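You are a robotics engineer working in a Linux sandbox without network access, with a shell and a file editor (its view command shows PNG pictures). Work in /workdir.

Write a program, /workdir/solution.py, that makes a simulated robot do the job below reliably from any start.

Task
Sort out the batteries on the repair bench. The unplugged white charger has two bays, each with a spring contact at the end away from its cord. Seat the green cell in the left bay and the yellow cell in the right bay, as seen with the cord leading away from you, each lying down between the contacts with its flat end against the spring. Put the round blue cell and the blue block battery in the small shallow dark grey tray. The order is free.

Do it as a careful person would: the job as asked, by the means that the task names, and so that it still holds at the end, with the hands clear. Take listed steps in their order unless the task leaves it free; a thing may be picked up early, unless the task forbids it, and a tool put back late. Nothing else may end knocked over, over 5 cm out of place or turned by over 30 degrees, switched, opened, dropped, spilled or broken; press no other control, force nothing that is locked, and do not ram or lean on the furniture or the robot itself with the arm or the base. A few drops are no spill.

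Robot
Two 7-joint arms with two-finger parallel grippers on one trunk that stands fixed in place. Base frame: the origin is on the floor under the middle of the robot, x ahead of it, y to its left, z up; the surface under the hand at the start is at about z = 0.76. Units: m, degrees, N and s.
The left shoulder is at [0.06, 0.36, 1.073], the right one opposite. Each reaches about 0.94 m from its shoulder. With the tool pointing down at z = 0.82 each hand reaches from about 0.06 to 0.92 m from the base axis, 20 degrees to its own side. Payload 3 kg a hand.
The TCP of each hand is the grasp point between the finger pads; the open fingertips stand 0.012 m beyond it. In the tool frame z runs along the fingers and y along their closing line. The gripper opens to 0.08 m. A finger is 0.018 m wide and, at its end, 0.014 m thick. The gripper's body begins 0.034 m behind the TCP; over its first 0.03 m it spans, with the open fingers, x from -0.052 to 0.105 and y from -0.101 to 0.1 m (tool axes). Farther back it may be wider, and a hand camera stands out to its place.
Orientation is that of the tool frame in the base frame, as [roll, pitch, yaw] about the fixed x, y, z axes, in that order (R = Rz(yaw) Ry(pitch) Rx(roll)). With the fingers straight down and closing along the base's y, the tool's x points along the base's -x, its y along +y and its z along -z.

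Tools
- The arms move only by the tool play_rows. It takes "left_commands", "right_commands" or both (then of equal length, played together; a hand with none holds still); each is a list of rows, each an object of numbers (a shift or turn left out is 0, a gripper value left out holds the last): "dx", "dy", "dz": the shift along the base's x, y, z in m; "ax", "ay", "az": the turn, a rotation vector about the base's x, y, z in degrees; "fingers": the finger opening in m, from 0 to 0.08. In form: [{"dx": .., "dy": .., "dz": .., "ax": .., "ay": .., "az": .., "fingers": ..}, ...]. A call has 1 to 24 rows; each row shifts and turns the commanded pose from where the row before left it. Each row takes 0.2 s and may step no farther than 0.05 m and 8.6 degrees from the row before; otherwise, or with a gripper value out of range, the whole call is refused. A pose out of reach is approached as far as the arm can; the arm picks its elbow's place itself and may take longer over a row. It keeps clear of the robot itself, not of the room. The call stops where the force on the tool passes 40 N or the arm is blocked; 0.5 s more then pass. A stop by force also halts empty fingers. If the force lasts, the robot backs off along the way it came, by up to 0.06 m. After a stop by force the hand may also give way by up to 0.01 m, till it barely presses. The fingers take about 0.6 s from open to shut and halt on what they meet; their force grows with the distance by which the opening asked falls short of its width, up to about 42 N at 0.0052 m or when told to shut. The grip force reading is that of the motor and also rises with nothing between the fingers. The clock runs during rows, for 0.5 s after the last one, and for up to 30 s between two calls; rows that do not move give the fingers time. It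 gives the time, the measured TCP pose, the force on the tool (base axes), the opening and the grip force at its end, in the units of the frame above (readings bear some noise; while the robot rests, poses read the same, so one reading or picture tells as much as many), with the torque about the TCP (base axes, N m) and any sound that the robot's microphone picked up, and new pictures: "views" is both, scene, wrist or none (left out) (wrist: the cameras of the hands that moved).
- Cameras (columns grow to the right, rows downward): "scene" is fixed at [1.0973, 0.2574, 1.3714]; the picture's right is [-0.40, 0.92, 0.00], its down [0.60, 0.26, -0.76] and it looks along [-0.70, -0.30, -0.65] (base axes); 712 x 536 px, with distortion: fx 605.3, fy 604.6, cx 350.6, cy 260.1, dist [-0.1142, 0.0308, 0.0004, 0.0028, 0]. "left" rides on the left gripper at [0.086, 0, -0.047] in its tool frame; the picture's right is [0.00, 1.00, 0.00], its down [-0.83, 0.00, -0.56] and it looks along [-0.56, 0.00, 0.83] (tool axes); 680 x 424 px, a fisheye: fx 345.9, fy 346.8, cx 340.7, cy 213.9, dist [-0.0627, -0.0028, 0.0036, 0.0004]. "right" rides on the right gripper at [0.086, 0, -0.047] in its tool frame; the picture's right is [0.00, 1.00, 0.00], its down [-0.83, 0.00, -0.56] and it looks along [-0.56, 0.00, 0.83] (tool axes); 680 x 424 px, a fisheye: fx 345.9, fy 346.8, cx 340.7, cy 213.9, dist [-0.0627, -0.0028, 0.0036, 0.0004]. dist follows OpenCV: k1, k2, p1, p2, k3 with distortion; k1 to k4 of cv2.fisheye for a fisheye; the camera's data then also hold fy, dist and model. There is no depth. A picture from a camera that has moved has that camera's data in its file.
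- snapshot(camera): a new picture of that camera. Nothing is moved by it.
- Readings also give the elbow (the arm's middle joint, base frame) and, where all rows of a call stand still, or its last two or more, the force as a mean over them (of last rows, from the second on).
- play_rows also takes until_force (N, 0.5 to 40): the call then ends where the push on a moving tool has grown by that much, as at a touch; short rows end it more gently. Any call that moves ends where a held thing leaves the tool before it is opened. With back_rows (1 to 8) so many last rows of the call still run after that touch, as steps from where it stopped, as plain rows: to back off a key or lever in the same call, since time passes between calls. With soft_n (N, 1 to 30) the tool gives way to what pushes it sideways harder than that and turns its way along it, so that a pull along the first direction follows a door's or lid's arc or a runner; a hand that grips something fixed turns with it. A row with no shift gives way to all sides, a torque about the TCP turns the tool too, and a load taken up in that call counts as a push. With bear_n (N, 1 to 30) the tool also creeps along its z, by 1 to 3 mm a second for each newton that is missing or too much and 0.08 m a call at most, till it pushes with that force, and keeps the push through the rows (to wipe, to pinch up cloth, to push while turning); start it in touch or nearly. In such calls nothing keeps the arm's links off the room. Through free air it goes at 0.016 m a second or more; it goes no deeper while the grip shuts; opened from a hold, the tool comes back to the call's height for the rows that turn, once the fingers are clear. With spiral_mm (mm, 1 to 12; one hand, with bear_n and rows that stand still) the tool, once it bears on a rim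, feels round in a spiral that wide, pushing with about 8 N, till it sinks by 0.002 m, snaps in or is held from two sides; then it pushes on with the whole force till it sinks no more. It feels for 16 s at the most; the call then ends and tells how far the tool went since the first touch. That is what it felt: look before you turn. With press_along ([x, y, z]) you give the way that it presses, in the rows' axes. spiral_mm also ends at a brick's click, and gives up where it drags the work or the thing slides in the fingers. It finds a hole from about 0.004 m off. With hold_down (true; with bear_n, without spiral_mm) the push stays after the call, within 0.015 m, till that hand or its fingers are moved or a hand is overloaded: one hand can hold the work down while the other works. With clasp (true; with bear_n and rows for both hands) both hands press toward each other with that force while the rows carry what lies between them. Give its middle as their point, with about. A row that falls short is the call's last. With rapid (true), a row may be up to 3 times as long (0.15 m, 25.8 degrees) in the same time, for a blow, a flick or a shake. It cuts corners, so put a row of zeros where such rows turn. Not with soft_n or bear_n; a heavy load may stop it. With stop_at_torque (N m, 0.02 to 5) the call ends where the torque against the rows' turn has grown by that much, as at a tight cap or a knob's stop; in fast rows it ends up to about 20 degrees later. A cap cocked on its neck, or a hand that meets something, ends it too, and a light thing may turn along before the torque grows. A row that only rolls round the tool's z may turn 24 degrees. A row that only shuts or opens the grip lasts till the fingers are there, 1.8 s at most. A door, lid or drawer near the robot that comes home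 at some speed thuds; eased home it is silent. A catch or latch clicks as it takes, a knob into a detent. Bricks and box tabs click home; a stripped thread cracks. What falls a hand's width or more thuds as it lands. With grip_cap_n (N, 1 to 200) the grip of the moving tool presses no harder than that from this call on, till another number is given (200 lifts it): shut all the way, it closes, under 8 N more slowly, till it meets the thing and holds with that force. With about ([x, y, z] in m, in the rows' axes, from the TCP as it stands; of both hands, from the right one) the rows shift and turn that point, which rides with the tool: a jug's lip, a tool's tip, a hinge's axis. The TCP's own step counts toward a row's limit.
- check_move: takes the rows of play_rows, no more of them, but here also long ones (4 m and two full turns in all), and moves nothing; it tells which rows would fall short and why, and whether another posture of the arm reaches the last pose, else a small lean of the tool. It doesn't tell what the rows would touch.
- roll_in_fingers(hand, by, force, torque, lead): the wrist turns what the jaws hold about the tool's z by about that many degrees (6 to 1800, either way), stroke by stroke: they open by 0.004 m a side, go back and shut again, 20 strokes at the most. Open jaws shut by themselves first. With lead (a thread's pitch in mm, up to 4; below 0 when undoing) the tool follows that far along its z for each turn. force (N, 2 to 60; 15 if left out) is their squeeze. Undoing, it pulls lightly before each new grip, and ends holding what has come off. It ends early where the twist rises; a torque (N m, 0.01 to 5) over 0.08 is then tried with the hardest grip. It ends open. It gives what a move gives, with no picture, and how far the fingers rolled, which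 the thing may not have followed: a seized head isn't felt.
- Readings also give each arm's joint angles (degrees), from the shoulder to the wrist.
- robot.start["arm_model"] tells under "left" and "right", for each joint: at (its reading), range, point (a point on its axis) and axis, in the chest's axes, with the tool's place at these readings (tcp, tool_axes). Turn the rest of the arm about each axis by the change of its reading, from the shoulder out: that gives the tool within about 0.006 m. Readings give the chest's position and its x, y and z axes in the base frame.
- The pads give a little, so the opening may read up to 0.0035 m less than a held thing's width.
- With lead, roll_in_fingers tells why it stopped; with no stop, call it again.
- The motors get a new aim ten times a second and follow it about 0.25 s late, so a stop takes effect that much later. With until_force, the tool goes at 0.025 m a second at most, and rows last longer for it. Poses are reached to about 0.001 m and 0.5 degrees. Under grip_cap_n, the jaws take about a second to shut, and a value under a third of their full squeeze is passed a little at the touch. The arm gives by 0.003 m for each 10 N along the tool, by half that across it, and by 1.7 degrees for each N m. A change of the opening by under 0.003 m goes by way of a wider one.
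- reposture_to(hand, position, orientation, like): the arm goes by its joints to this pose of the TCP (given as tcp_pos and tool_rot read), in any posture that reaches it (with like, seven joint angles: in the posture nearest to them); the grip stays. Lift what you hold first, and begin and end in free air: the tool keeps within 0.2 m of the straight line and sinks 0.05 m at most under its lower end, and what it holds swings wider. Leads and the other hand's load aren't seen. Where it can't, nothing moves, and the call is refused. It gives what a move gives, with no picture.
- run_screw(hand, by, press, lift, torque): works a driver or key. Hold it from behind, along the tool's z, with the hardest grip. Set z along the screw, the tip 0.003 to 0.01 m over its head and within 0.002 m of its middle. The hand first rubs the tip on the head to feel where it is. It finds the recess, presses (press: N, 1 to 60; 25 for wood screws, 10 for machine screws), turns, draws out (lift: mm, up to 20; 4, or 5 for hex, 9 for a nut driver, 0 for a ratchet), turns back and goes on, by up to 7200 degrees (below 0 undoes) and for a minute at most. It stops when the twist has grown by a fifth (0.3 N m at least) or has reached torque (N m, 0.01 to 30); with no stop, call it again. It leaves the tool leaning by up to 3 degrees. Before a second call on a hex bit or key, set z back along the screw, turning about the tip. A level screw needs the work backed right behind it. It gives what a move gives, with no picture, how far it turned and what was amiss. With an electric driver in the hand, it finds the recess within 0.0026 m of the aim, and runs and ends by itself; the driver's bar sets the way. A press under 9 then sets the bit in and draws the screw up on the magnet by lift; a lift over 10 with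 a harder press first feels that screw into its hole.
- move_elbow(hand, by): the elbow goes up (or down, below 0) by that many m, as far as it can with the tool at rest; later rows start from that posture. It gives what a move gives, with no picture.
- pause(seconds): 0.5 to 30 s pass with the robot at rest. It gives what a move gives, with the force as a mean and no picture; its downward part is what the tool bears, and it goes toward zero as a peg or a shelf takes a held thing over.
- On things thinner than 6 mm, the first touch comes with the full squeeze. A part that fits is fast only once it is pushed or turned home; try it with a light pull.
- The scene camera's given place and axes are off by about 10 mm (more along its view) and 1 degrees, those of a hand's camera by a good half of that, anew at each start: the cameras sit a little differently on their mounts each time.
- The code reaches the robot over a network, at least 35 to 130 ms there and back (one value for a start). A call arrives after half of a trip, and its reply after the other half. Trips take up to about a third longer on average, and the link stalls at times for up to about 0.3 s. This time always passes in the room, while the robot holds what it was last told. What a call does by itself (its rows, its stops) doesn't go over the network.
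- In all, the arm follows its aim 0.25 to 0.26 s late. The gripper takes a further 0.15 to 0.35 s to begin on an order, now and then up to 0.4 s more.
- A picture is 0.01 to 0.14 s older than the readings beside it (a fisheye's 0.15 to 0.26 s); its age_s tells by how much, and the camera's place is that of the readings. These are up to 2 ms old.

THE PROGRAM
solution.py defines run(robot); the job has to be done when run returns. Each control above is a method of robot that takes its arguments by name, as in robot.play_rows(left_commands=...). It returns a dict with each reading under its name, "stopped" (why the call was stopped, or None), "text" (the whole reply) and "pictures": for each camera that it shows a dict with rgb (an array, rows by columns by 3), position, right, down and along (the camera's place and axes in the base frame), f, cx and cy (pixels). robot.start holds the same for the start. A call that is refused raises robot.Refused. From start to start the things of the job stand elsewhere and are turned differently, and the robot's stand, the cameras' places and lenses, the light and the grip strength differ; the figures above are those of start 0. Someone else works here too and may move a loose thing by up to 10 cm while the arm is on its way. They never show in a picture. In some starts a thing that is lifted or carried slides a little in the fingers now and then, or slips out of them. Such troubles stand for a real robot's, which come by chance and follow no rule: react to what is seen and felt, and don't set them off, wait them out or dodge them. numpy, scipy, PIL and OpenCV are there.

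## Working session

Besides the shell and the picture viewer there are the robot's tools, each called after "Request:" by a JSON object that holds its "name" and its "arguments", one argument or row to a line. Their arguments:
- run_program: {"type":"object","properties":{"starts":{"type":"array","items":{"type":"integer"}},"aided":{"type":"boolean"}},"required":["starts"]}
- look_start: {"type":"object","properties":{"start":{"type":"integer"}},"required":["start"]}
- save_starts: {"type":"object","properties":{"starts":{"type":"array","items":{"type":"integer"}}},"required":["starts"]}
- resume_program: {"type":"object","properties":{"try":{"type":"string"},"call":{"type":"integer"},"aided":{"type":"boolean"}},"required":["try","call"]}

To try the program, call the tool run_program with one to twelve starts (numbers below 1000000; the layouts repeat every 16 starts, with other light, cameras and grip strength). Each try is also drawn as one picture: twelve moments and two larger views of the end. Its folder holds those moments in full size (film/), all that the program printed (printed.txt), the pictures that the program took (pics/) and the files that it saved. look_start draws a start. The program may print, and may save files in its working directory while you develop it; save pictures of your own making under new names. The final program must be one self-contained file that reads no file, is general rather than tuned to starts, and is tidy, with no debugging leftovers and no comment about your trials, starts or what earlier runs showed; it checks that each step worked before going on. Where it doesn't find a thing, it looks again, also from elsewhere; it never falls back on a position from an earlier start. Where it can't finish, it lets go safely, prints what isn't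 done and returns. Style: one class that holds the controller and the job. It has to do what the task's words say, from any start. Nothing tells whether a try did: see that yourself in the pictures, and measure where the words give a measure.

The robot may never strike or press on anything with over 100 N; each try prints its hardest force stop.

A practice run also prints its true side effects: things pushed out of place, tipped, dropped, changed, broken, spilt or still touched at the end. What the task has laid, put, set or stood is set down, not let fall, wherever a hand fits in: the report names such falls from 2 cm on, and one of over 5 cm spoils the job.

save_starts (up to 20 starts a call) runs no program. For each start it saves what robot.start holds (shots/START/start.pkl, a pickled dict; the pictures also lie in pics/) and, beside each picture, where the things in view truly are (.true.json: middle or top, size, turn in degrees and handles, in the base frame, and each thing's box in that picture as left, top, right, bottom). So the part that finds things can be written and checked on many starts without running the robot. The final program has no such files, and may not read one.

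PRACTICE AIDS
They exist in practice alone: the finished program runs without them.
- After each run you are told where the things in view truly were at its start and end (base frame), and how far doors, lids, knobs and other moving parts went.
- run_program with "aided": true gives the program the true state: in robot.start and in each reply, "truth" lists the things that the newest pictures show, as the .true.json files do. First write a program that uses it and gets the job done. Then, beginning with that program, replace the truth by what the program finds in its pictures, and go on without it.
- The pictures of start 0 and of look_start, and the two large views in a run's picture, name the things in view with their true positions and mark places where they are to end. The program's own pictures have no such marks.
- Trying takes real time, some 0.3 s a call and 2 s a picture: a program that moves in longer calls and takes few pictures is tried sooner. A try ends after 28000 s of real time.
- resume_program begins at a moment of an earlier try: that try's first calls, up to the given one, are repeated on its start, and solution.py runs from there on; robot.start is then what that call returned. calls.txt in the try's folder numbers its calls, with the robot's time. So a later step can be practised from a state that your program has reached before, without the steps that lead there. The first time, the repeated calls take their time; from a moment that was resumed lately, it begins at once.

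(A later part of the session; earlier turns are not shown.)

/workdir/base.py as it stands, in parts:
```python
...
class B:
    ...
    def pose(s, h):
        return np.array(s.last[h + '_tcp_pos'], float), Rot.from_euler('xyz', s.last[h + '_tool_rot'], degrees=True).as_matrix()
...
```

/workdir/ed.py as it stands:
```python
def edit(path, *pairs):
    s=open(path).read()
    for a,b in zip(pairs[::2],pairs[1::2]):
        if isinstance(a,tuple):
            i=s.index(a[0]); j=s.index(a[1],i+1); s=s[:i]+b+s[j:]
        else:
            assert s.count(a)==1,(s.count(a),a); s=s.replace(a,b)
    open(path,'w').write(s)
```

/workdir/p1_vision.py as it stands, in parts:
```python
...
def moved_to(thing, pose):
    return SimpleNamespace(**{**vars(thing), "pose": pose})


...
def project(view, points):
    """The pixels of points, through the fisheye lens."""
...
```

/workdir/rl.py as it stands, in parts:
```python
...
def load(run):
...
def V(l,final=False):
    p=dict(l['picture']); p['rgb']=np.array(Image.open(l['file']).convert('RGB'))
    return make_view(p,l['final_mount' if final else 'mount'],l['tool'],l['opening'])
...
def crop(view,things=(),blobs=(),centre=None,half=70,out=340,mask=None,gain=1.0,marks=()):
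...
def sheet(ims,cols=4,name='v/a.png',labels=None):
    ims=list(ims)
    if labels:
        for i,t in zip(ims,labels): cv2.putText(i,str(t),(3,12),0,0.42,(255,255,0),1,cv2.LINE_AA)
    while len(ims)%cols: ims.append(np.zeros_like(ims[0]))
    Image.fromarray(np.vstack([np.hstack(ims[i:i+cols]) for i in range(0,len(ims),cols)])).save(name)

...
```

```bash
cd /workdir && sed -n 1,330p p2_job.py
```

```text
# ---------------------------------------------------------------- planning

def pointing(position, yaw=0, lean=(0, 0, 0)):
    """A tool pose with the fingers down. At yaw 0 the camera is on the robot's side."""
    return frame(position, lean) @ frame(turn=(0, 0, yaw)) @ DOWN


def middle_yaw(hand, place):
    """The yaw at which the last joint is in the middle of its range."""
    return bearing(place - SHOULDER[hand]) - 45 * SIDE[hand]


def yaw_and_lean(hand, tool):
    lean = turn_between((0, 0, -1), tool[:3, 2])
    middle = middle_yaw(hand, tool[:3, 3])
    return middle + wrapped(bearing(-(frame(turn=-lean) @ tool)[:, 0]) - middle), lean


def in_reach(hand, tool):
    along = tool[:3, 2]
    flange = tool[:3, 3] - WRIST_BEHIND * along - SHOULDER[hand]
    wrist = flange - WRIST_ASIDE * unit(flange - (flange @ along) * along)
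    return (norm(wrist) < ARM_LENGTH
            and abs(yaw_and_lean(hand, tool)[0] - middle_yaw(hand, tool[:3, 3])) < WRIST_RANGE)


def viewpoint(hand, place, yaw, distance):
    """A tool pose that points at a place, leaning as far as the arm's reach demands."""
    middle = middle_yaw(hand, place)
    yaw = middle + np.clip(wrapped(yaw - middle), 5 - WRIST_RANGE, WRIST_RANGE - 5)
    axis = unit(np.cross((0, 0, -1), place - SHOULDER[hand]))
    poses = [pointing(place, yaw, axis * lean) @ frame((0, 0, -distance)) for lean in range(0, 40, 3)]
    return next((pose for pose in poses if in_reach(hand, pose)), poses[-1])


def hand_points(opening):
    return np.vstack([HAND_POINTS, *fingers_at(opening)])


def rise_needed(points, solids, margin):
    """How far points must rise to be above the bench and all solids within a sideways margin."""
    rise = BENCH_Z - points[:, 2].min()
    points = points[points[:, 2] < TRAVEL_Z + 0.03]
    for pose, boxes in solids.values():
        local = transform(inv(pose), points)[:, None]
        over = ((local[..., :2] > boxes[:, 0, :2] - margin)
                & (local[..., :2] < boxes[:, 1, :2] + margin)).all(2)
        rise = (boxes[:, 1, 2] - local[..., 2])[over].max(initial=rise)
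    return rise


def grasps(hand, thing, solids):
    """The ways to take a thing without touching anything else, the plainest first."""
    is_cell = thing.name in CELLS
    turns = [*product((0, 180), (0, -6, 6) if is_cell else (0,)), (90, 0), (270, 0)]
    tips_z = max(thing.size[2] / 2 - 24 * MM, 1.1 * MM - thing.size[2] / 2)
    found = []
    for (yaw, roll), pitch, shift in product(turns, PITCHES, (0, -0.14, 0.14, -0.28, 0.28)):
        length, width = thing.size[:2] if yaw % 180 == 0 else thing.size[1::-1]
        angle = np.radians(abs(pitch))
        back = FINGER[0, 1, 2] + FINGER[0, 1, 0] * np.tan(angle) - GRIP_DEPTH / np.cos(angle)
        tool = (thing.pose @ frame((0, 0, tips_z + GRIP_DEPTH), (0, 0, yaw))
                @ frame((shift * length, 0, 0), (roll, 0, 0)) @ frame(turn=(0, pitch, 0))
                @ DOWN @ frame((0, 0, -back)))
        if not in_reach(hand, tool):
            continue
        for tightness, (gap, margin) in enumerate(np.array([[20, 5], [11, 3], [6, 1]]) * MM):
            swept = np.vstack([hand_points(width + gap), *fingers_at(width)])
            rise = max(0, rise_needed(transform(tool, swept), solids, margin) + MM)
            if rise < (4.2 if is_cell else 8) * MM:
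                cost = (tilt_of(tool @ DOWN) / 20 + abs(roll) / 3 + 8 * abs(shift) + tightness ** 2
                        + rise / (2 * MM) + 3 * (pitch < 0) + (width / 0.025) ** 2)
                found.append(SimpleNamespace(cost=cost, tool=raised(tool, rise), width=width,
                                             opening=width + gap))
                break
    return sorted(found, key=lambda grasp: grasp.cost)


def squeezed(grip):
    """A thing's pose in the tool frame once the pads have centred it and squared it up."""
    axis = grip[:3, np.argmax(abs(grip[1, :3]))]
    return nudged(grip, np.r_[0, -grip[1, 3], 0, turn_between(axis, (0, np.sign(axis[1]), 0))])


def in_bay(charger, name, short, height, tilt):
    """A cell's pose with its button so far short of the contact, so high and so far tipped down."""
    return (charger @ frame((CONTACT_X - short, BAY_Y[name], height), (0, tilt, 0))
            @ frame((-BUTTON_X, 0, 0)))


def bay_routes(cell, charger):
    """The poses through which a cell passes from above its bay to between the contacts."""
    poses = [in_bay(charger, cell.name, 3.2 * MM, ENTRY_Z, ENTRY_TILT)]
    poses += [in_bay(charger, cell.name, -0.75 * MM, ENTRY_Z, tilt)
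              for tilt in np.linspace(ENTRY_TILT, 0, 5)]
    return [SimpleNamespace(goal=CHARGER, poses=poses, margin=MM)]


def is_above(pose, other):
    shift, turn = difference(pose, other)
    return norm(shift[:2]) < 8 * MM and norm(turn) < 10


def resting_routes(goal, thing, places, solids):
    """The routes down to the free ones among places, each given as cost, pose and margin."""
    own = box_points(solid_of(moved_to(thing, np.eye(4)))[1], 5 * MM)
    own[:, 2] = np.maximum(own[:, 2], -thing.size[2] / 2)
    routes = []
    for cost, pose, margin in places:
        if rise_needed(transform(pose, own), solids, margin) < MM:
            shift, turn = difference(thing.pose, pose)
            cost += 3 * norm(shift) + norm(turn) / 600 + (not is_above(thing.pose, pose))
            routes.append(SimpleNamespace(goal=goal, poses=[pose], margin=min(margin, 5 * MM), cost=cost))
    return sorted(routes, key=lambda route: route.cost)


def tray_routes(thing, tray, solids):
    """Routes into the tray. Lying across it, off its middle, a thing leaves room for the other."""
    height = TRAY_FLOOR_Z + thing.size[2] / 2
    places = [(abs(x) / 20 + (yaw % 180 == 0) - margin, tray @ frame((x * MM, 0, height), (0, 0, yaw)),
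               margin * MM)
              for x, yaw, margin in product((-33, -27, -15, 15, 27, 33), range(0, 360, 90), (5, 2))]
    return resting_routes(TRAY, thing, places, solids)


def bench_routes(thing, charger, solids, view):
    """Routes to bare wood that both hands reach, at best with a cell's button towards the cord."""
    places = []
    for x, y in product(np.arange(0.54, 0.7, 0.04), np.arange(-0.28, 0.3, 0.04)):
        patch = box_points([[(x - 0.04, y - 0.04, BENCH_Z), (x + 0.04, y + 0.04, BENCH_Z)]], 0.005)
        if sample(view.clear & ~view.masks["wood"], project(view, patch)[None]).mean() < 0.1:
            places += [(10 * abs(y) + 3 * x + abs(yaw) / 20,
                        frame((x, y, BENCH_Z + thing.size[2] / 2), (0, 0, bearing(charger[:, 0]) + yaw)),
                        0.05) for yaw in range(-135, 181, 45)]
    return resting_routes(BENCH, thing, places, solids)


def rows_through(poses, step, turn):
    """The rows that lead from the first pose through the others, in steps no larger than given."""
    rows = []
    for start, end in zip(poses, poses[1:]):
        shift, rotation = difference(start, end)
        count = int(max(norm(shift) / step, norm(rotation) / turn)) + 1
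        values = (np.r_[shift, rotation] / count).tolist()
        rows += [dict(zip(("dx", "dy", "dz", "ax", "ay", "az"), values))] * count
    return rows


# ---------------------------------------------------------------- the controller and the job

class BatterySorter:
    """Works with one hand at a time. A step that goes wrong raises RuntimeError and is redone."""

    def __init__(self, robot):
        self.robot = robot
        self.setbacks = (RuntimeError, robot.Refused)
        self.readings = robot.start
        self.hand = "right"
        self.mounts = dict.fromkeys(SIDE)
        self.view = None
        self.charger = None
        self.things = {}
        self.held = None
        self.pressed_home = set()

    # -------- moving

    @property
    def tool(self):
        pose = frame(self.readings[f"{self.hand}_tcp_pos"])
        angles = self.readings[f"{self.hand}_tool_rot"]
        pose[:3, :3] = Rotation.from_euler("xyz", angles, degrees=True).as_matrix()
        return pose

    @property
    def opening(self):
        return self.readings[f"{self.hand}_grip_width"]

    @property
    def carried(self):
        """The held thing with its pose in the base frame rather than the tool's."""
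        return moved_to(self.held, self.tool @ self.held.pose)

    def play(self, rows, **options):
        """Plays rows and gives the reason why they were cut short, or None."""
        for start in range(0, len(rows), ROWS_PER_CALL):
            commands = {f"{self.hand}_commands": rows[start:start + ROWS_PER_CALL]}
            self.readings = self.robot.play_rows(**commands, **options)
            stopped = self.readings["stopped"]
            if self.held and (self.opening < CELL_RADIUS or "left the tool" in str(stopped)):
                self.remember(moved_to(self.held, levelled(self.carried.pose, BENCH_Z + self.held.size[2] / 2)))
                self.things[self.held.name].trust, self.held = 0.0, None
                self.set_fingers(RELEASE_GAP)
                raise RuntimeError("it slipped out of the fingers")
            if stopped:
                return stopped
        return None

    def set_fingers(self, opening):
        self.play([{"fingers": float(np.clip(opening, 0, WIDE))}])

    def move(self, *poses, exactly=False):
        """Goes through poses in free air."""
        step, turn = (0.018, 6) if self.held else (0.04, 8)
        for _ in range(3):
            stopped = self.play(rows_through([self.tool, *poses], step, turn))
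            if stopped:
                raise RuntimeError(f"the arm was stopped: {stopped}")
            poses = poses[-1:]
            shift, rotation = map(norm, difference(self.tool, poses[0]))
            if not exactly or shift > 0.01 or (shift < 0.6 * MM and rotation < 0.6):
                break
        if exactly and (shift > 2 * MM or rotation > 2):
            raise RuntimeError("the hand does not reach its pose")

    def feel(self, *poses, force, step=4 * MM, turn=2):
        """Goes slowly through poses, and tells whether a touch ended that."""
        return bool(self.play(rows_through([self.tool, *poses], step, turn), until_force=force))

    def descend(self, pose):
        if self.feel(pose, force=6) and self.tool[2, 3] > pose[2, 3] + 2 * MM:
            raise RuntimeError("something is in the hand's way")

    def aloft(self, tool):
        """The tool pose, raised until the hand and its load pass over all that is on the bench."""
        points = hand_points(WIDE)
        if self.held:
            points = np.vstack([hand_points(self.opening), corners_of(self.held)])
        return raised(tool, max(0, TRAVEL_Z - transform(tool, points)[:, 2].min()))

    def path(self, start, end):
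        """Poses that lead up and then across to above the end, turning as the wrist allows."""
        ends = [np.hstack([pose[:3, 3], *yaw_and_lean(self.hand, pose)]) for pose in (start, end)]
        return [self.aloft(pointing(at[:3], at[3], at[4:])) for at in np.linspace(*ends, 6)]

    def travel(self, pose):
        self.move(*self.path(self.tool, pose))

    def arm_can_follow(self, poses):
        rows = rows_through([self.tool, *poses], np.inf, np.inf)
        return "fall short" not in self.robot.check_move(**{f"{self.hand}_commands": rows})["text"]

    def park(self):
        self.travel(pointing(PARKING * (1, SIDE[self.hand], 1)))

    def use(self, hand):
        if hand != self.hand:
            self.park()
            self.hand = hand

    # -------- looking

    def solids(self, but):
        """All known obstacles but the named thing."""
        solids = {name: solid_of(thing) for name, thing in self.things.items() if name != but}
        if self.charger is not None:
            solids[CHARGER] = (self.charger, CHARGER_BOXES)
        return solids

    def take_view(self):
        self.play([{}])
        picture = self.robot.snapshot(camera=self.hand)["pictures"][self.hand]
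        return make_view(picture, self.mounts[self.hand], self.tool, self.opening)

    def aim_at(self, place, yaw, distance):
        self.travel(viewpoint(self.hand, place, yaw, distance))
        if self.opening < WIDE - 0.005:
            self.set_fingers(WIDE)

    def look(self):
        """Takes a picture and brings what is known of the load and the bench up to date."""
        view = self.view = self.take_view()
        if self.held:
            self.measure_grip(view)
            view.clear = view.clear & ~grown(silhouette(view, corners_of(self.carried)), 6)
        view.confirmed = {BENCH}
        if (self.charger is not None and self.mounts[self.hand] is not None
                and norm(self.charger[:3, 3] - view.pose[:3, 3]) < 0.22):
            charger = fit_charger(view, self.charger, (0.005, 0.005, 0, 0, 0, 3))
            if charger is not None:
                self.charger = charger
                view.confirmed.add(CHARGER)
        for name, thing in list(self.things.items()):
            if self.mounts[self.hand] is not None and is_missing(view, thing, self.solids(name)):
                del self.things[name]
        view.things = sightings(view)
        for seen in view.things:
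            known = self.things.get(seen.name)
            if seen.name in view.confirmed or (self.held and seen.name == self.held.name):
                continue
            if not known or seen.trust > known.trust or (
                    seen.trust > WELL_TRUSTED and norm(difference(known.pose, seen.pose)[0]) < seen.size[0]):
                seen.trust = max(seen.trust, known.trust if known else 0)
                self.remember(seen)
                view.confirmed.add(seen.name)
        return view

    def remember(self, thing):
        """Notes where a thing is, and forgets any look-alike that was taken to be there."""
        self.things = {name: other for name, other in self.things.items()
                       if COLOUR[name] != COLOUR[thing.name]
                       or norm(other.pose[:2, 3] - thing.pose[:2, 3]) > 0.014}
        self.things[thing.name] = thing

    def measure_grip(self, view):
        """Finds how the held thing lies in the fingers, and which way round."""
        (fast, kept), (score, thing) = [
            track(self.carried, [view], self.solids(self.held.name), spread, self.tool[:3, :3], reach)
            for spread, reach in ((HELD_FAST, 8), (SLID, 40))]
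        if max(fast, score) < 0.55:
            raise RuntimeError("it does not lie squarely in the fingers")
        if fast > score - 0.08:
            thing = kept
        if thing.name in BAY_Y and abs(self.held.pose[1, 0]) < 0.5 and button_evidence(view, thing) < -0.12:
            thing.pose = thing.pose @ END_FOR_END
        self.held = moved_to(thing, inv(self.tool) @ thing.pose)

    def survey(self):
        """Yields pictures of the bench from one place after another."""
        for stations in SURVEY_STATIONS:
            for hand in sorted(SIDE, key=lambda hand: hand != self.hand):
                for x, y, yaw, distance in stations:
                    self.use(hand)
                    self.aim_at(np.array([x, y * SIDE[hand], BENCH_Z]), -yaw * SIDE[hand], distance)
                    yield self.look()

    def find_charger(self):
        for view in self.survey():
```

```bash
cd /workdir && sed -n 331,600p p2_job.py; cat dev.py; cat rl.py
```

```text
            pose = fit_charger(view, guess_charger(view), UNCALIBRATED)
            if pose is not None:
                self.charger = levelled(pose, BENCH_Z + DECK)
                return
        raise RuntimeError("the charger is not to be seen")

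    def calibrate(self):
        """Finds how the camera sits on the hand from several pictures of the charger."""
        views, poses = [], []
        for x, y, yaw, distance in CALIBRATION_STATIONS:
            side = SIDE[self.hand]
            self.aim_at(transform(self.charger, (x, y * side, 0)), -yaw * side, distance)
            view = self.take_view()
            pose = fit_charger(view, guess_charger(view), UNCALIBRATED)
            if pose is not None:
                views.append(view)
                poses.append(pose)
        self.charger = None
        if len(views) < len(CALIBRATION_STATIONS) - 1:
            raise RuntimeError("the charger is not where it was")
        mount, charger, error = fit_mount(views, poses)
        if error > 0.6:
            raise RuntimeError("the pictures of the charger disagree")
        self.mounts[self.hand], self.charger = mount, charger

    def inspect(self, guess):
        """Looks closely at a thing from both ends. Gives it, or None if it is not there."""
        name, place = guess.name, guess.pose[:3, 3]
        goal = self.charger if name in BAY_Y else self.things.get(TRAY, guess).pose
        self.use(min(SIDE, key=lambda hand: (max(span(hand, place) + 0.03, span(hand, goal[:3, 3]),
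                                                 EASY_SPAN), hand != self.hand)))
        if self.mounts[self.hand] is None:
            self.calibrate()
        views = []
        ends = [end * guess.pose[:3, 0] for end in (1, -1)]
        for direction in sorted(ends, key=lambda end: end @ self.tool[:3, 0]):
            self.aim_at(place, bearing(direction), 0.11 if name == TRAY else 0.075)
            views.append(self.look())
        guesses = [guess] + [thing for view in views for thing in view.things if thing.name == name]
        thing = triangulate(guesses, views, self.solids(name))
        if thing is None:
            return None
        if name in BAY_Y and sum(button_evidence(view, thing) for view in views) < 0:
            thing.pose = thing.pose @ END_FOR_END
        self.remember(thing)
        return thing

    def guesses(self, name):
        """Yields where a thing may be: as last seen, and then as a search of the bench shows."""
        for _ in range(2):
            if name in self.things:
                yield self.things[name]
        self.things.pop(name, None)
        for view in self.survey():
            yield from (thing for thing in view.things if thing.name == name)

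    def locate(self, name):
        for guess in self.guesses(name):
            thing = self.inspect(guess)
            if thing:
                return thing
        raise RuntimeError(f"the {name} is not to be seen")

    # -------- choosing a grasp and a route

    def route_options(self, thing, to_goal):
        """Yields the routes to a thing's goal, and then those to a stopover on the bench."""
        solids = self.solids(thing.name)
        if to_goal and thing.name in BAY_Y:
            yield bay_routes(thing, self.charger)
        elif to_goal and TRAY in self.things:
            yield tray_routes(thing, self.things[TRAY].pose, solids)
        yield bench_routes(thing, np.eye(4) if self.charger is None else self.charger, solids, self.view)

    def tool_poses(self, route, grip, opening, solids):
        """The tool's poses along a route; None if they are out of reach or leave the hand no room."""
        poses = [pose @ inv(grip) for pose in route.poses]
        points = hand_points(opening + RELEASE_GAP)
        if (all(in_reach(self.hand, pose) for pose in poses)
                and all(rise_needed(transform(pose, points), solids, route.margin) < 2 * MM
                        for pose in poses)):
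            return poses
        return None

    def choose_grasp(self, thing):
        """The plainest grasp with which the thing can also be put where it is to go."""
        solids = self.solids(thing.name)
        options = grasps(self.hand, thing, solids)
        options.sort(key=lambda grasp: grasp.cost + norm(difference(self.tool, grasp.tool)[1]) / 900)

        def plans(routes):
            for grasp in options:
                grip = squeezed(inv(grasp.tool) @ thing.pose)
                ways = (self.tool_poses(route, grip, grasp.width, solids) for route in routes)
                for poses in islice(filter(None, ways), 2):
                    yield grasp, poses

        for routes in self.route_options(thing, to_goal=True):
            for grasp, poses in islice(plans(routes), REACH_CHECKS):
                if self.arm_can_follow([*self.path(self.tool, grasp.tool), grasp.tool,
                                        *self.path(grasp.tool, poses[0]), *poses]):
                    return grasp
        raise RuntimeError("the hand cannot get at it")

    def choose_route(self, to_goal):
        """The best route for the held thing as it lies in the fingers, and the tool's poses on it."""
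        solids = self.solids(self.held.name)
        for routes in self.route_options(self.carried, to_goal):
            ways = ((route, self.tool_poses(route, self.held.pose, self.opening, solids))
                    for route in routes)
            for route, poses in islice((way for way in ways if way[1]), REACH_CHECKS):
                if self.arm_can_follow([*self.path(self.tool, poses[0]), *poses]):
                    return route, poses
        raise RuntimeError("there is no place to put it")

    # -------- handling

    def pick_up(self, thing):
        grasp = self.choose_grasp(thing)
        self.travel(raised(grasp.tool, 0.03))
        self.set_fingers(grasp.opening)
        self.descend(raised(grasp.tool, 0.03))
        view = self.look()
        score, now = track(thing, [view], self.solids(thing.name), ON_A_PLANE)
        shift, turn = difference(thing.pose, now.pose)
        if score < 0.6 or norm(shift) > 4 * MM or norm(turn) > 6:
            raise RuntimeError("it is no longer where it was")
        tool = now.pose @ inv(thing.pose) @ grasp.tool
        self.move(raised(tool, 0.028), exactly=True)
        self.descend(tool)
        self.set_fingers(0)
        if abs(self.opening - grasp.width) > 4.5 * MM:
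            self.set_fingers(grasp.opening)
            raise RuntimeError("the fingers did not get hold of it")
        self.held = moved_to(now, squeezed(inv(self.tool) @ now.pose))
        self.things.pop(thing.name, None)
        self.pressed_home.discard(thing.name)
        self.move(raised(self.tool, 0.035))
        self.look()

    def deliver(self, to_goal):
        """Carries the held thing to its goal or else to a stopover, and puts it there."""
        route, poses = self.choose_route(to_goal)
        for _ in range(4):
            self.travel(poses[0])
            if route.goal not in self.look().confirmed:
                self.forget(route.goal)
                raise RuntimeError(f"the {route.goal} is no longer where it was")
            route, poses = self.choose_route(to_goal)
            if is_above(self.tool, poses[0]):
                self.descend(raised(poses[0], 0.012))
                return self.insert(poses) if route.goal == CHARGER else self.set_down(poses[0])
        raise RuntimeError("its place keeps changing")

    def forget(self, name):
        self.things.pop(name, None)
        if name == CHARGER:
            self.charger = None

    def release(self):
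        self.remember(self.carried)
        self.held = None
        self.set_fingers(self.opening + RELEASE_GAP)
        self.move(raised(self.tool, 0.01), raised(self.tool, 0.035))

    def set_down(self, tool):
        if not self.feel(raised(tool, -6 * MM), force=3, step=1.5 * MM):
            raise RuntimeError("nothing is under it")
        if self.tool[2, 3] > tool[2, 3] + 5 * MM:
            raise RuntimeError("it met something on the way down")
        self.release()

    def insert(self, poses):
        """Sets the button against the contact, swings the flat end down the spring, and lets go."""
        name = self.held.name
        self.move(raised(poses[0], 0.011), exactly=True)
        self.feel(*poses, force=10, step=1.5 * MM, turn=2.2)
        self.look()
        offset = inv(in_bay(self.charger, name, 0, CELL_RADIUS, 0)) @ self.carried.pose
        if (abs(offset[:3, 3]) > np.array([2.5, 3, 7]) * MM).any() or offset[0, 0] < 0.99:
            raise RuntimeError("it did not go between the contacts")
        self.release()
        self.press_home(name)

    def press_home(self, name):
        """Presses a cell down with the shut fingertips, and checks by touch that it is down."""
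        self.set_fingers(0)
        tool = self.tool
        top = in_bay(self.charger, name, 0, 2 * CELL_RADIUS, 0)[:3, 3]
        tips = transform(tool, FINGER_POINTS[FINGER_POINTS[:, 1] == 0])
        lowest = tips[:, 2].min()
        touch = np.r_[tips[tips[:, 2] < lowest + MM].mean(0)[:2], lowest]
        home = frame(top - touch) @ tool
        self.move(raised(home, 0.012), exactly=True)
        touched = self.feel(raised(home, -8 * MM), force=12, step=1.5 * MM)
        if not touched or abs(self.tool[2, 3] - home[2, 3]) > 2 * MM:
            raise RuntimeError("it did not go down into its bay")
        self.pressed_home.add(name)

    def let_go_safely(self):
        """Frees the hand after a setback, setting down whatever it holds."""
        try:
            if self.held:
                self.move(self.aloft(self.tool))
                poses = self.choose_route(to_goal=False)[1]
                self.travel(poses[0])
        except self.setbacks as setback:
            print(f"While making room: {setback}.")
        try:
            if self.held:
                self.feel(raised(self.tool, BENCH_Z - self.tool[2, 3]), force=3, step=2 * MM)
                self.release()
            self.move(self.aloft(self.tool))
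        except self.setbacks as setback:
            print(f"While letting go: {setback}.")

    # -------- the job

    def is_in_place(self, thing):
        if thing.name in BAY_Y:
            offset = inv(in_bay(self.charger, thing.name, 0, CELL_RADIUS, 0)) @ thing.pose
            return (thing.name in self.pressed_home and abs(offset[0, 0]) > 0.993
                    and (abs(offset[:3, 3]) < np.array([3, 3.5, 2.5]) * MM).all())
        if TRAY not in self.things:
            raise RuntimeError("the tray is no longer where it was")
        corners = transform(inv(self.things[TRAY].pose), corners_of(thing))
        return ((abs(corners[:, :2]) < TRAY_INSIDE + 2.5 * MM).all() and tilt_of(thing.pose) < 8
                and corners[:, 2].min() < TRAY_FLOOR_Z + 4 * MM)

    def settle(self, name):
        """Works on one battery until it is seen in its place.

        Tells whether it is there, and whether it already was at the first look.
        """
        for attempt in range(ATTEMPTS):
            try:
                if self.charger is None:
                    self.find_charger()
                tray = self.things.get(TRAY)
                if name not in BAY_Y and (not tray or tray.trust < WELL_TRUSTED):
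                    self.locate(TRAY)
                thing = self.locate(name)
                if self.is_in_place(thing):
                    return True, attempt == 0
                self.pick_up(thing)
                self.deliver(to_goal=True)
            except self.setbacks as setback:
                print(f"The {name}: {setback}.")
                self.let_go_safely()
        return False, False

    def do_job(self):
        self.hand = "left"
        self.use("right")
        for _ in range(ROUNDS):
            results = {name: self.settle(name) for name in ORDER}
            if all(untouched for _, untouched in results.values()):
                break
        self.park()
        undone = [name for name, (done, _) in results.items() if not done]
        print(f"Not done: {', '.join(undone)}." if undone else "All four batteries are in place.")


def run(robot):
    BatterySorter(robot).do_job()


# ======== development recorder (never part of the final file)
import pickle as _pk, time as _time, traceback as _tb, copy as _copy
_LOG = []
def _p(pose):
    return f"({pose[0,3]*1000:.1f},{pose[1,3]*1000:.1f},{pose[2,3]*1000:.1f} yaw {bearing(pose[:,0]):.1f} el {np.degrees(np.arcsin(np.clip(pose[2,0],-1,1))):.1f})"
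def _wrap(name, after=None, before=None):
    inner = getattr(BatterySorter, name)
    def outer(self, *a, **k):
        if before: before(self, *a, **k)
        r = inner(self, *a, **k)
        if after: after(self, r, *a, **k)
        return r
    setattr(BatterySorter, name, outer)
def _say(self, *a): print(f"  [{self.readings['time']:.0f}s v{len(_LOG)-1} c{self.robot.n} {self.hand[0]}]", *a)
def _view(self, v):
    _LOG.append(dict(picture={k: x for k, x in v.picture.items() if k != 'rgb'}, hand=self.hand, tool=self.tool, opening=self.opening,
                     mount=self.mounts[self.hand], charger=self.charger, things=_copy.deepcopy(self.things), held=_copy.deepcopy(self.held),
                     truth=self.robot.truth, where=[f.name for f in _tb.extract_stack() if f.name in vars(BatterySorter)], call=self.robot.n))
_wrap('take_view', _view)
_wrap('calibrate', lambda s, r: _say(s, 'mount', np.round(s.mounts[s.hand][:3,3]*1000,1), np.round(difference(np.eye(4), s.mounts[s.hand])[1],2), 'charger', _p(s.charger)))
_wrap('inspect', lambda s, r, g: _say(s, 'inspect', g.name, r and _p(r.pose) + ' %.2f' % r.trust or 'FAILED' + _p(g.pose), 'q', *np.round(s.readings[s.hand + '_joint angles'][:3]).astype(int)))
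_wrap('choose_grasp', lambda s, r, t: _say(s, 'grasp cost', round(r.cost,2), 'open', round(r.opening,3), 'grip', _p(inv(r.tool) @ t.pose)))
_wrap('measure_grip', lambda s, r, v: _say(s, '  held', s._b, '->', _p(s.held.pose), 'ag %.2f' % agreement(v, s.carried, {}), 'btn %.2f' % button_evidence(v, s.carried) * (s.held.name in BAY_Y)), lambda s, v: setattr(s, '_b', _p(s.held.pose)))
_wrap('choose_route', lambda s, r, *a, **k: r[0].goal == BENCH and _say(s, '  route', r[0].goal, _p(r[0].poses[-1])))
_wrap('release', None, lambda s: _say(s, 'release', _p(s.carried.pose), 'F', s.readings[s.hand + '_ft_force'], s.held.name in BAY_Y and s.charger is not None and _p(inv(s.charger) @ s.carried.pose) or ''))
_wrap('press_home', lambda s, r, n: _say(s, 'pressed tip z', round(transform(s.tool, FINGER_POINTS[FINGER_POINTS[:,1]==0])[:,2].min()*1000,1), 'F', s.readings[s.hand + '_ft_force']))
class _Robot:
    def __init__(s, r): s.r = r; s.start = r.start; s.Refused = r.Refused; s.truth = None; s.n = 0; s.t = {}
    def __getattr__(s, name):
        def call(**k):
            t = _time.time(); o = getattr(s.r, name)(**k); s.n += 1; s.t[name] = s.t.get(name, 0) + _time.time() - t
            if name == 'snapshot': s.truth = o.get('truth')
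            if name == 'check_move' and 'every row' not in o['text']: print('   check:', o['text'][:200].replace('\n', ' '))
            if name == 'play_rows':
                ex = [k for k in o if k not in s.start and 'mean force' not in k and 'joints allow' not in k]
                if ex and not o['stopped']: print('   c', s.n, 'EXTRA', {k: o[k] for k in ex})
                if o['stopped'] and 'as much as was asked' not in o['stopped']: print('   c', s.n, 'STOP', o['stopped'])
            return o
        return call
_run = run
def run(robot):
    r = _Robot(robot); t = _time.time()
    try: _run(r)
    finally:
        _pk.dump(_LOG, open('log.pkl', 'wb'))
        print('views', len(_LOG), 'calls', r.n, 'real', round(_time.time() - t), {k: round(v) for k, v in r.t.items()})
"""offline helpers: load recorded views"""
import pickle, glob, os, sys
from PIL import Image
from sol import *
import sol
def P(pose): return f"({pose[0,3]*1000:.1f},{pose[1,3]*1000:.1f},{pose[2,3]*1000:.1f} yaw {bearing(pose[:,0]):.1f} el {np.degrees(np.arcsin(np.clip(pose[2,0],-1,1))):.1f})"
def load(run):
    d=glob.glob(f'/workdir/runs/{int(run):03d}_*')[0]
    L=pickle.load(open(d+'/log.pkl','rb'))
    fs=sorted((f for f in glob.glob(d+'/pics/*.png') if not os.path.basename(f).startswith('000_')),key=lambda f:int(os.path.basename(f).split('_')[0]))
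    assert len(fs)==len(L),(len(fs),len(L))
    for l,f in zip(L,fs): l['file']=f
    for h in SIDE:
        m=[l['mount'] for l in L if l['hand']==h and l['mount'] is not None]
        for l in L:
            if l['hand']==h: l['final_mount']=m[-1] if m else None
    return L
def V(l,final=False):
    p=dict(l['picture']); p['rgb']=np.array(Image.open(l['file']).convert('RGB'))
    return make_view(p,l['final_mount' if final else 'mount'],l['tool'],l['opening'])
def truths(l):
    """true things in this view (names by colour)"""
    out=[]
    for t in l['truth'] or []:
        if t['name']=='rechargeable cell': out.append(('cell',frame(t['centre'],(0,0,t['yaw']+90)),t))
        if t['name']=='block battery': out.append((BLOCK,frame(t['centre'],(0,0,t['yaw'])),t))
        if t['name']=='cell tray' and 'centre' in t: out.append((TRAY,frame(t['centre'],(0,0,t['yaw'])),t))
    return out
def crop(view,things=(),blobs=(),centre=None,half=70,out=340,mask=None,gain=1.0,marks=()):
    if centre is None: centre=project(view,things[0].pose[:3,3])
    s=out/(2*half); x0,y0=centre[0]-half,centre[1]-half
    M=np.array([[s,0,-x0*s],[0,s,-y0*s]])
    rgb=np.clip(view.rgb*gain,0,255).astype(np.uint8)
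    if mask is not None: rgb=rgb.copy(); rgb[mask]=rgb[mask]//2+np.array([127,0,127],np.uint8)
    im=cv2.warpAffine(rgb,M,(out,out),flags=cv2.INTER_CUBIC)
    f=lambda p:np.round(((np.asarray(p)-(x0,y0))*s)*16).astype(np.int32)
    for c in cv2.findContours(view.clear.astype(np.uint8),cv2.RETR_LIST,cv2.CHAIN_APPROX_NONE)[0]: cv2.polylines(im,[f(c[:,0])],True,(0,255,255),1,cv2.LINE_AA,4)
    for t in things:
        rim=rim_of(view,corners_of(t),200)
        cv2.polylines(im,[f(project(view,rim))],True,(255,0,0),1,cv2.LINE_AA,4)
    for b in blobs:
        if b is None: continue
        for p in project(view,view.pose[:3,3]+np.c_[b.edge,np.ones(len(b.edge))]@b.axes.T): cv2.circle(im,tuple(map(int,f(p))),14,(255,255,255),-1,cv2.LINE_AA,4)
    for p in marks: cv2.circle(im,tuple(map(int,f(p))),14,(255,0,255),-1,cv2.LINE_AA,4)
    return im
def sheet(ims,cols=4,name='v/a.png',labels=None):
    ims=list(ims)
    if labels:
        for i,t in zip(ims,labels): cv2.putText(i,str(t),(3,12),0,0.42,(255,255,0),1,cv2.LINE_AA)
    while len(ims)%cols: ims.append(np.zeros_like(ims[0]))
    Image.fromarray(np.vstack([np.hstack(ims[i:i+cols]) for i in range(0,len(ims),cols)])).save(name)

np.set_printoptions(legacy='1.25',suppress=True,linewidth=200)
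```

```bash
cd /workdir && ls runs; cat runs/010_start0/printed.txt | cut -c1-190
```

```text
002_start0
003_start0
004_start0
005_start0
008_start0
009_start0
009_start1
010_start0
010_start5
  [32s v7 c25 r] mount [ 3.4  1.  -2.6] [ 0.14 -0.2  -0.69] charger (757.8,-50.1,786.0 yaw 0.1 el 0.0)
  [45s v9 c32 r] inspect tray (476.6,127.3,766.0 yaw 145.0 el 0.0) 0.90 q 45 31 4
  [56s v11 c39 r] inspect blue cell (633.0,-184.9,767.0 yaw 21.2 el 0.0) 0.98 q -24 37 42
  [56s v11 c40 r] grasp cost 0.31 open 0.034 grip (0.0,0.0,6.1 yaw -0.0 el 0.0)
  [69s v13 c51 r]   held (-0.2,0.0,5.9 yaw 0.0 el 0.1) -> (0.3,0.4,5.7 yaw 0.3 el 0.7) ag 1.00 
   c 53 STOP stopped in row 9 (right hand): the held thing left the tool; the commanded pose is now the measured one
The blue cell: it slipped out of the fingers.
  [85s v15 c63 r] inspect blue cell (623.0,-163.1,767.0 yaw 23.1 el 0.0) 0.92 q 13 28 12
  [85s v15 c64 r] grasp cost 0.31 open 0.034 grip (0.0,0.0,6.1 yaw -180.0 el 0.0)
  [99s v17 c77 r]   held (0.0,0.0,6.6 yaw 180.0 el 0.4) -> (0.4,-0.3,6.6 yaw 179.9 el 0.2) ag 1.00 
  [105s v18 c81 r]   held (0.4,-0.3,6.6 yaw 179.9 el 0.2) -> (1.0,-0.6,6.7 yaw 179.9 el 0.1) ag 1.00 
  [111s v18 c84 r] release (491.4,118.9,771.0 yaw 55.0 el 0.0) F [-0.4, -0.1, -0.2] 
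  [125s v20 c94 r] inspect blue cell (485.4,123.5,771.1 yaw 55.1 el -0.3) 0.93 q 5 47 48
  [159s v26 c114 l] mount [ 1.4 -0.3 -2.3] [-0.35  0.26 -0.16] charger (757.9,-50.1,786.0 yaw 0.1 el 0.0)
  [169s v28 c121 l] inspect block battery (654.5,119.1,782.5 yaw -0.3 el 0.0) 0.95 q 14 32 9
  [169s v28 c122 l] grasp cost 0.47 open 0.037 grip (0.0,0.0,10.5 yaw -180.0 el 0.0)
  [183s v30 c135 l]   held (0.4,0.0,10.6 yaw 180.0 el -0.0) -> (-0.2,0.7,11.5 yaw 179.9 el -0.2) ag 0.93 
  [187s v31 c139 l]   held (-0.2,0.7,11.5 yaw 179.9 el -0.2) -> (-0.4,-0.1,11.7 yaw 179.7 el -0.3) ag 0.92 
  [190s v32 c143 l]   held (-0.4,-0.1,11.7 yaw 179.7 el -0.3) -> (-0.4,-0.5,11.5 yaw 179.9 el -0.5) ag 0.96 
  [196s v32 c146 l] release (466.3,136.8,785.6 yaw 55.3 el -0.0) F [-0.9, -0.4, 0.0] 
  [209s v34 c156 l] inspect block battery (466.0,136.4,786.3 yaw 55.9 el -0.5) 0.95 q 8 9 20
  [222s v36 c163 l] inspect green cell (717.1,187.4,767.0 yaw -39.2 el 0.0) 0.99 q -11 44 30
  [222s v36 c164 l] grasp cost 0.31 open 0.034 grip (-0.0,0.0,6.1 yaw 180.0 el 0.0)
  [238s v38 c176 l]   held (0.4,0.0,6.0 yaw 180.0 el 0.0) -> (0.7,0.5,6.1 yaw 180.0 el -0.2) ag 1.00 btn 0.31
  [238s v38 c177 l]   route bench (540.0,0.0,767.0 yaw -0.6 el 0.0)
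  [243s v39 c180 l]   held (0.7,0.5,6.1 yaw 180.0 el -0.2) -> (0.9,0.2,5.7 yaw -179.9 el -0.5) ag 0.96 btn 0.30
  [243s v39 c181 l]   route bench (540.0,0.0,767.0 yaw -0.6 el 0.0)
  [250s v39 c183 l] release (539.7,0.2,767.2 yaw -0.5 el -0.0) F [0.1, 1.2, -0.2] (-217.8,47.9,-18.8 yaw 0.1 el -0.0)
  [268s v41 c193 r] inspect green cell (540.5,-0.1,767.0 yaw -0.3 el 0.0) 0.98 q -10 41 48
  [268s v41 c194 r] grasp cost 1.21 open 0.034 grip (-0.0,0.0,8.8 yaw -0.0 el 18.0)
  [284s v43 c207 r]   held (-0.1,0.0,8.4 yaw 0.0 el 18.2) -> (0.3,0.3,8.5 yaw -0.1 el 18.1) ag 0.99 btn -0.09
  [289s v44 c211 r]   held (0.3,0.3,8.5 yaw -0.1 el 18.1) -> (0.1,0.2,8.3 yaw -0.2 el 18.4) ag 0.95 btn 0.08
  [298s v45 c219 r]   held (0.1,0.2,8.3 yaw -0.2 el 18.4) -> (0.2,0.2,8.4 yaw -0.3 el 19.2) ag 0.85 btn 0.24
  [298s v45 c219 r] release (757.9,-24.8,797.6 yaw 0.3 el -0.6) F [-0.7, 0.2, 2.9] (0.0,25.4,11.6 yaw 0.0 el -0.6)
   c 221 STOP stopped in row 2 (right hand): the held thing left the tool; the commanded pose is now the measured one
The green cell: the arm was stopped: stopped in row 2 (right hand): the held thing left the tool; the commanded pose is now the measured one.
  [314s v47 c230 r] inspect green cell (756.3,-24.6,799.7 yaw 179.7 el -0.6) 0.90 q 16 57 16
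  [314s v47 c231 r] grasp cost 0.34 open 0.034 grip (0.0,0.0,6.2 yaw -0.0 el -0.0)
  [326s v49 c242 r]   held (-0.4,0.0,7.1 yaw 0.0 el 0.1) -> (-0.7,0.2,7.6 yaw -179.9 el 1.6) ag 0.97 btn 0.28
  [326s v49 c243 r]   route bench (580.0,0.0,767.0 yaw 0.4 el 0.0)
  [330s v50 c246 r]   held (-0.7,0.2,7.6 yaw -179.9 el 1.6) -> (-1.4,-0.0,8.2 yaw 179.9 el 1.2) ag 0.99 btn 0.30
  [330s v50 c247 r]   route bench (580.0,0.0,767.0 yaw 0.4 el 0.0)
  [337s v50 c249 r] release (580.7,0.0,768.5 yaw 0.4 el -0.1) F [-1.0, 0.1, -0.1] (-176.5,51.4,-17.5 yaw -0.1 el -0.1)
  [352s v52 c259 r] inspect yellow cell (707.6,-180.2,770.5 yaw -179.9 el 3.4) 0.74 q -23 51 46
  [352s v52 c260 r] grasp cost 0.98 open 0.034 grip (-0.0,0.0,7.6 yaw -0.0 el 10.0)
  [371s v54 c274 r]   held (-1.1,0.0,7.6 yaw 0.0 el 10.0) -> (-0.9,0.4,9.1 yaw 179.9 el -9.9) ag 0.97 btn 0.44
  [371s v54 c275 r]   route bench (540.0,-80.0,767.0 yaw 0.4 el 0.0)
  [376s v55 c278 r]   held (-0.9,0.4,9.1 yaw 179.9 el -9.9) -> (-1.6,0.1,9.4 yaw 179.8 el -10.8) ag 0.99 btn 0.42
  [376s v55 c279 r]   route bench (540.0,-80.0,767.0 yaw 0.4 el 0.0)
  [382s v55 c281 r] release (540.7,-80.0,770.1 yaw 0.4 el 0.2) F [-0.4, 0.7, -0.7] (-216.8,-28.7,-15.9 yaw -0.0 el 0.2)
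  [396s v57 c291 r] inspect yellow cell (542.6,-80.5,767.0 yaw 0.5 el 0.0) 0.79 q -21 35 51
  [396s v57 c292 r] grasp cost 0.81 open 0.034 grip (-0.0,0.0,7.6 yaw -0.0 el 10.0)
  [409s v59 c303 r]   held (-0.5,0.0,8.3 yaw -0.0 el 9.9) -> (-0.2,0.2,8.0 yaw -0.1 el 9.6) ag 0.80 btn 0.62
  [409s v59 c304 r]   route bench (540.0,-80.0,767.0 yaw 0.4 el 0.0)
  [412s v60 c307 r]   held (-0.2,0.2,8.0 yaw -0.1 el 9.6) -> (0.0,0.2,7.7 yaw -0.2 el 10.0) ag 0.81 btn 0.53
  [417s v61 c311 r]   held (0.0,0.2,7.7 yaw -0.2 el 10.0) -> (0.2,0.3,7.7 yaw -0.2 el 9.5) ag 0.89 btn 0.59
  [417s v61 c312 r]   route bench (540.0,-80.0,767.0 yaw 0.5 el 0.0)
  [422s v62 c315 r]   held (0.2,0.3,7.7 yaw -0.2 el 9.5) -> (0.1,0.4,7.5 yaw -0.1 el 9.9) ag 0.81 btn 0.53
  [427s v63 c319 r]   held (0.1,0.4,7.5 yaw -0.1 el 9.9) -> (0.3,0.2,7.6 yaw -0.4 el 9.5) ag 0.93 btn 0.61
  [435s v64 c325 r]   held (0.3,0.2,7.6 yaw -0.4 el 9.5) -> (0.3,0.6,7.2 yaw 0.3 el 9.2) ag 0.70 btn 0.28
  [435s v64 c325 r] release (757.7,-74.9,797.4 yaw -0.2 el 0.2) F [0.8, -0.2, -1.1] (0.6,-24.3,11.4 yaw -0.3 el 0.2)
  [444s v64 c332 r] pressed tip z 800.1 F [0.1, 0.3, 0.3]
  [455s v66 c340 r] inspect yellow cell (756.2,-74.6,793.3 yaw 0.1 el 1.0) 0.97 q 13 51 14
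Not done: green cell.
views 67 calls 341 real 536 {'play_rows': 410, 'snapshot': 84, 'check_move': 14}
```

```bash
cd /workdir && sed -n 212,224p runs/010_start0/calls.txt | cut -c1-400; echo; cat runs/010_start5/printed.txt | cut -c1-170
```

```text
212 289.1 s check_move
213 290.9 s play_rows
214 291.6 s play_rows
215 292.3 s play_rows
216 293.1 s play_rows
217 297.4 s play_rows
218 298.2 s play_rows
219 298.2 s snapshot
220 300.0 s play_rows
221 301.0 s play_rows
222 302.4 s play_rows
223 304.2 s play_rows
224 305.7 s play_rows

  [32s v5 c20 l] mount [0.8 6.3 5.1] [ 0.07 -0.5  -0.03] charger (806.8,50.2,786.0 yaw 0.1 el 0.0)
  [46s v7 c27 l] inspect tray (573.4,216.0,766.0 yaw 8.4 el 0.0) 0.90 q 0 15 15
  [74s v12 c43 r] mount [0.6 2.4 1.9] [-0.04  0.28 -0.01] charger (806.7,50.1,786.0 yaw 0.0 el 0.0)
  [86s v14 c50 r] inspect blue cell (691.1,-62.4,767.0 yaw 96.4 el 0.0) 0.99 q 36 43 -13
  [86s v14 c51 r] grasp cost 0.31 open 0.034 grip (0.0,0.0,6.1 yaw -180.0 el 0.0)
  [105s v16 c63 r]   held (-0.3,0.0,5.9 yaw -180.0 el 0.0) -> (-0.1,0.7,5.8 yaw 179.7 el 0.0) ag 0.99 
  [111s v17 c67 r]   held (-0.1,0.7,5.8 yaw 179.7 el 0.0) -> (-0.1,0.6,5.8 yaw 179.8 el 0.0) ag 0.99 
  [118s v17 c70 r] release (558.8,215.1,771.2 yaw 98.6 el -0.2) F [-0.6, 0.3, 0.5] 
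  [138s v19 c80 l] inspect blue cell (557.5,212.8,774.0 yaw 98.0 el -3.3) 0.88 q 37 18 -19
  [150s v21 c87 l] inspect block battery FAILED(727.9,279.8,782.5 yaw 40.6 el 0.0) q -12 39 21
  [160s v23 c94 l] inspect block battery FAILED(730.0,280.8,782.5 yaw 39.6 el 0.0) q 17 37 -11
  [176s v26 c104 l] inspect block battery FAILED(737.2,288.5,773.0 yaw 41.9 el 0.0) q -12 41 21
  [195s v29 c114 l] inspect block battery (730.2,280.7,782.5 yaw 38.3 el 0.0) 0.71 q -29 50 44
  [195s v29 c115 l] grasp cost 0.47 open 0.037 grip (-0.0,-0.0,10.5 yaw -0.0 el 0.0)
  [208s v31 c126 l]   held (-1.2,0.0,9.5 yaw 0.0 el -0.0) -> (-0.8,-0.7,9.9 yaw -0.1 el -0.0) ag 0.78 
  [212s v32 c130 l]   held (-0.8,-0.7,9.9 yaw -0.1 el -0.0) -> (0.4,-0.6,10.7 yaw 0.3 el -0.3) ag 0.58 
  [219s v32 c133 l] release (589.7,218.8,785.4 yaw 98.3 el -0.0) F [0.0, -0.5, 0.9] 
  [234s v34 c143 l] inspect block battery (589.0,220.1,786.1 yaw 98.1 el -0.3) 0.94 q 6 19 8
  [246s v36 c150 l] inspect green cell (743.0,175.3,767.0 yaw -162.9 el 0.0) 0.96 q -20 56 47
  [246s v36 c151 l] grasp cost 0.31 open 0.034 grip (0.0,-0.0,6.1 yaw 180.0 el 0.0)
  [262s v38 c164 l]   held (0.0,0.0,5.4 yaw 180.0 el 0.1) -> (-0.3,-0.4,5.5 yaw -179.7 el 0.2) ag 0.98 btn 0.30
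  [262s v38 c165 l]   route bench (540.0,0.0,767.0 yaw -0.0 el 0.0)
  [271s v39 c169 l]   held (-0.3,-0.4,5.5 yaw -179.7 el 0.2) -> (0.9,0.1,5.9 yaw 180.0 el 0.0) ag 0.98 btn 0.29
  [271s v39 c170 l]   route bench (540.0,0.0,767.0 yaw -0.0 el 0.0)
  [278s v39 c172 l] release (540.5,0.9,766.4 yaw 0.2 el -0.0) F [-0.4, -0.6, 0.0] (-265.8,-49.3,-19.6 yaw 0.3 el -0.0)
  [292s v41 c182 l] inspect green cell (540.6,0.4,767.0 yaw 0.2 el 0.0) 0.98 q -14 45 54
  [292s v41 c183 l] grasp cost 1.61 open 0.034 grip (-0.1,0.0,9.8 yaw -0.0 el 26.0)
  [307s v43 c194 l]   held (-0.3,0.0,10.3 yaw -0.0 el 26.1) -> (-0.8,0.0,10.7 yaw 0.2 el 26.4) ag 0.96 btn -0.11
  [313s v44 c198 l]   held (-0.8,0.0,10.7 yaw 0.2 el 26.4) -> (-0.4,0.3,10.6 yaw -179.3 el -26.4) ag 0.93 btn 0.13
  [313s v44 c199 l]   route bench (540.0,0.0,767.0 yaw 0.1 el 0.0)
  [323s v45 c203 l]   held (-0.4,0.3,10.6 yaw -179.3 el -26.4) -> (0.7,0.4,11.0 yaw 0.4 el 25.9) ag 0.96 btn 0.17
  [333s v46 c208 l]   held (0.7,0.4,11.0 yaw 0.4 el 25.9) -> (-0.1,-0.0,10.2 yaw -0.0 el 25.5) ag 0.94 btn -0.11
  [343s v47 c216 l]   held (-0.1,-0.0,10.2 yaw -0.0 el 25.5) -> (-0.2,-0.1,9.9 yaw -0.4 el 26.3) ag 0.94 btn -0.07
  [343s v47 c216 l] release (807.4,74.7,797.6 yaw -0.0 el -1.0) F [0.3, 0.6, -0.3] (0.0,24.0,11.6 yaw 0.4 el -1.0)
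  [353s v47 c223 l] pressed tip z 800.0 F [-0.7, -0.1, 1.0]
  [365s v49 c231 l] inspect green cell (805.7,74.5,800.3 yaw 179.4 el 0.6) 0.91 q 7 58 22
  [365s v49 c232 l] grasp cost 0.78 open 0.034 grip (-0.0,0.0,7.6 yaw 180.0 el -10.0)
  [384s v51 c246 l]   held (-0.3,0.0,7.4 yaw -180.0 el -10.0) -> (-1.9,0.2,15.4 yaw -0.2 el 9.5) ag 0.95 btn 0.19
  [384s v51 c247 l]   route bench (540.0,0.0,767.0 yaw -0.2 el 0.0)
  [391s v52 c250 l]   held (-1.9,0.2,15.4 yaw -0.2 el 9.5) -> (-1.5,-0.3,14.8 yaw 0.5 el 9.8) ag 0.96 btn 0.00
  [391s v52 c251 l]   route bench (540.0,0.0,767.0 yaw -0.2 el 0.0)
  [397s v52 c253 l] release (540.3,-0.3,767.0 yaw -0.2 el -0.0) F [-0.2, 0.0, -0.7] (-266.6,-51.7,-19.0 yaw 0.0 el -0.0)
  [412s v54 c262 l] inspect yellow cell FAILED(445.8,77.4,797.0 yaw 90.2 el 0.0) q 8 10 28
  [425s v56 c269 l] inspect yellow cell (756.7,-79.6,769.6 yaw -179.9 el 1.9) 0.75 q 8 72 49
  [425s v56 c270 l] grasp cost 1.52 open 0.034 grip (-0.1,0.0,9.8 yaw -180.0 el -26.0)
  [439s v58 c282 l]   held (0.5,0.0,10.1 yaw 180.0 el -26.0) -> (-2.2,-0.1,11.6 yaw 0.5 el 22.6) ag 0.96 btn 0.39
  [439s v58 c283 l]   route bench (660.0,0.0,767.0 yaw -0.1 el 0.0)
  [444s v59 c286 l]   held (-2.2,-0.1,11.6 yaw 0.5 el 22.6) -> (-2.2,-0.6,12.0 yaw 0.2 el 22.5) ag 0.91 btn 0.50
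  [444s v59 c287 l]   route bench (660.0,0.0,767.0 yaw -0.2 el 0.0)
  [451s v59 c289 l] release (660.7,0.0,767.3 yaw -0.3 el -0.0) F [0.1, 0.7, -0.1] (-145.8,-51.3,-18.7 yaw -0.1 el -0.0)
  [465s v61 c299 l] inspect yellow cell (660.7,-0.3,767.0 yaw -0.2 el 0.0) 0.77 q 14 45 21
  [465s v61 c300 l] grasp cost 2.01 open 0.034 grip (-0.1,-0.0,11.0 yaw -0.0 el 34.0)
  [485s v63 c314 l]   held (-1.3,0.0,11.2 yaw -0.0 el 34.4) -> (-2.1,-0.5,12.0 yaw -0.6 el 34.3) ag 0.97 btn 0.39
  [489s v64 c318 l]   held (-2.1,-0.5,12.0 yaw -0.6 el 34.3) -> (-2.2,-0.4,12.0 yaw -1.2 el 34.0) ag 0.94 btn 0.36
  [499s v65 c326 l]   held (-2.2,-0.4,12.0 yaw -1.2 el 34.0) -> (-2.5,-0.1,12.1 yaw -1.7 el 33.8) ag 0.94 btn 0.60
  [499s v65 c326 l] release (806.7,25.9,796.4 yaw 0.3 el -0.3) F [-0.2, -0.5, -1.0] (-1.1,-23.5,10.4 yaw -0.1 el -0.3)
The yellow cell: it did not go down into its bay.
  [523s v67 c342 l] inspect yellow cell (807.6,25.0,793.2 yaw 0.5 el 1.1) 0.94 q 15 59 15
  [523s v67 c343 l] grasp cost 4.1 open 0.034 grip (-2.4,0.0,14.3 yaw -0.0 el 34.0)
  [540s v69 c355 l]   held (-3.2,0.0,14.1 yaw 0.0 el 33.5) -> (-3.7,-0.2,14.9 yaw -0.2 el 33.3) ag 0.96 btn 0.43
  [543s v70 c359 l]   held (-3.7,-0.2,14.9 yaw -0.2 el 33.3) -> (-3.9,0.0,15.1 yaw -0.7 el 33.3) ag 0.96 btn 0.31
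  [551s v71 c365 l]   held (-3.9,0.0,15.1 yaw -0.7 el 33.3) -> (-3.5,0.1,14.6 yaw -0.8 el 32.7) ag 0.94 btn 0.50
  [551s v71 c365 l] release (807.6,24.0,797.8 yaw 0.3 el 0.6) F [2.1, 0.5, -0.6] (-0.8,-24.5,11.8 yaw -0.6 el 0.6)
  [562s v71 c371 l] pressed tip z 800.0 F [0.9, -0.5, 1.2]
Not done: green cell, yellow cell.
views 72 calls 373 real 629 {'play_rows': 501, 'snapshot': 87, 'check_move': 14}
```

```bash
cd /workdir && python - <<'E'
from ed import edit
edit('rl.py', "def load(run):\n    d=glob.glob(f'/workdir/runs/{int(run):03d}_*')[0]", "def load(run,start='*'):\n    d=glob.glob(f'/workdir/runs/{int(run):03d}_start{start}')[0]")
E
cat > q1.py <<'E'
from rl import *
ims=[];lab=[]
for st,idx in ((0,(38,43,44,45,59,64)),(5,(38,43,44,46,47,63))):
    L=load(10,st)
    for i in idx:
        l=L[i]; v=V(l); t=moved_to(l['held'],l['tool']@l['held'].pose)
        ims.append(crop(v,[],centre=project(v,t.pose[:3,3]),half=80)); lab.append(f'{st} v{i}')
sheet(ims,4,labels=lab)
E
python q1.py
```

```text
(no output)
```

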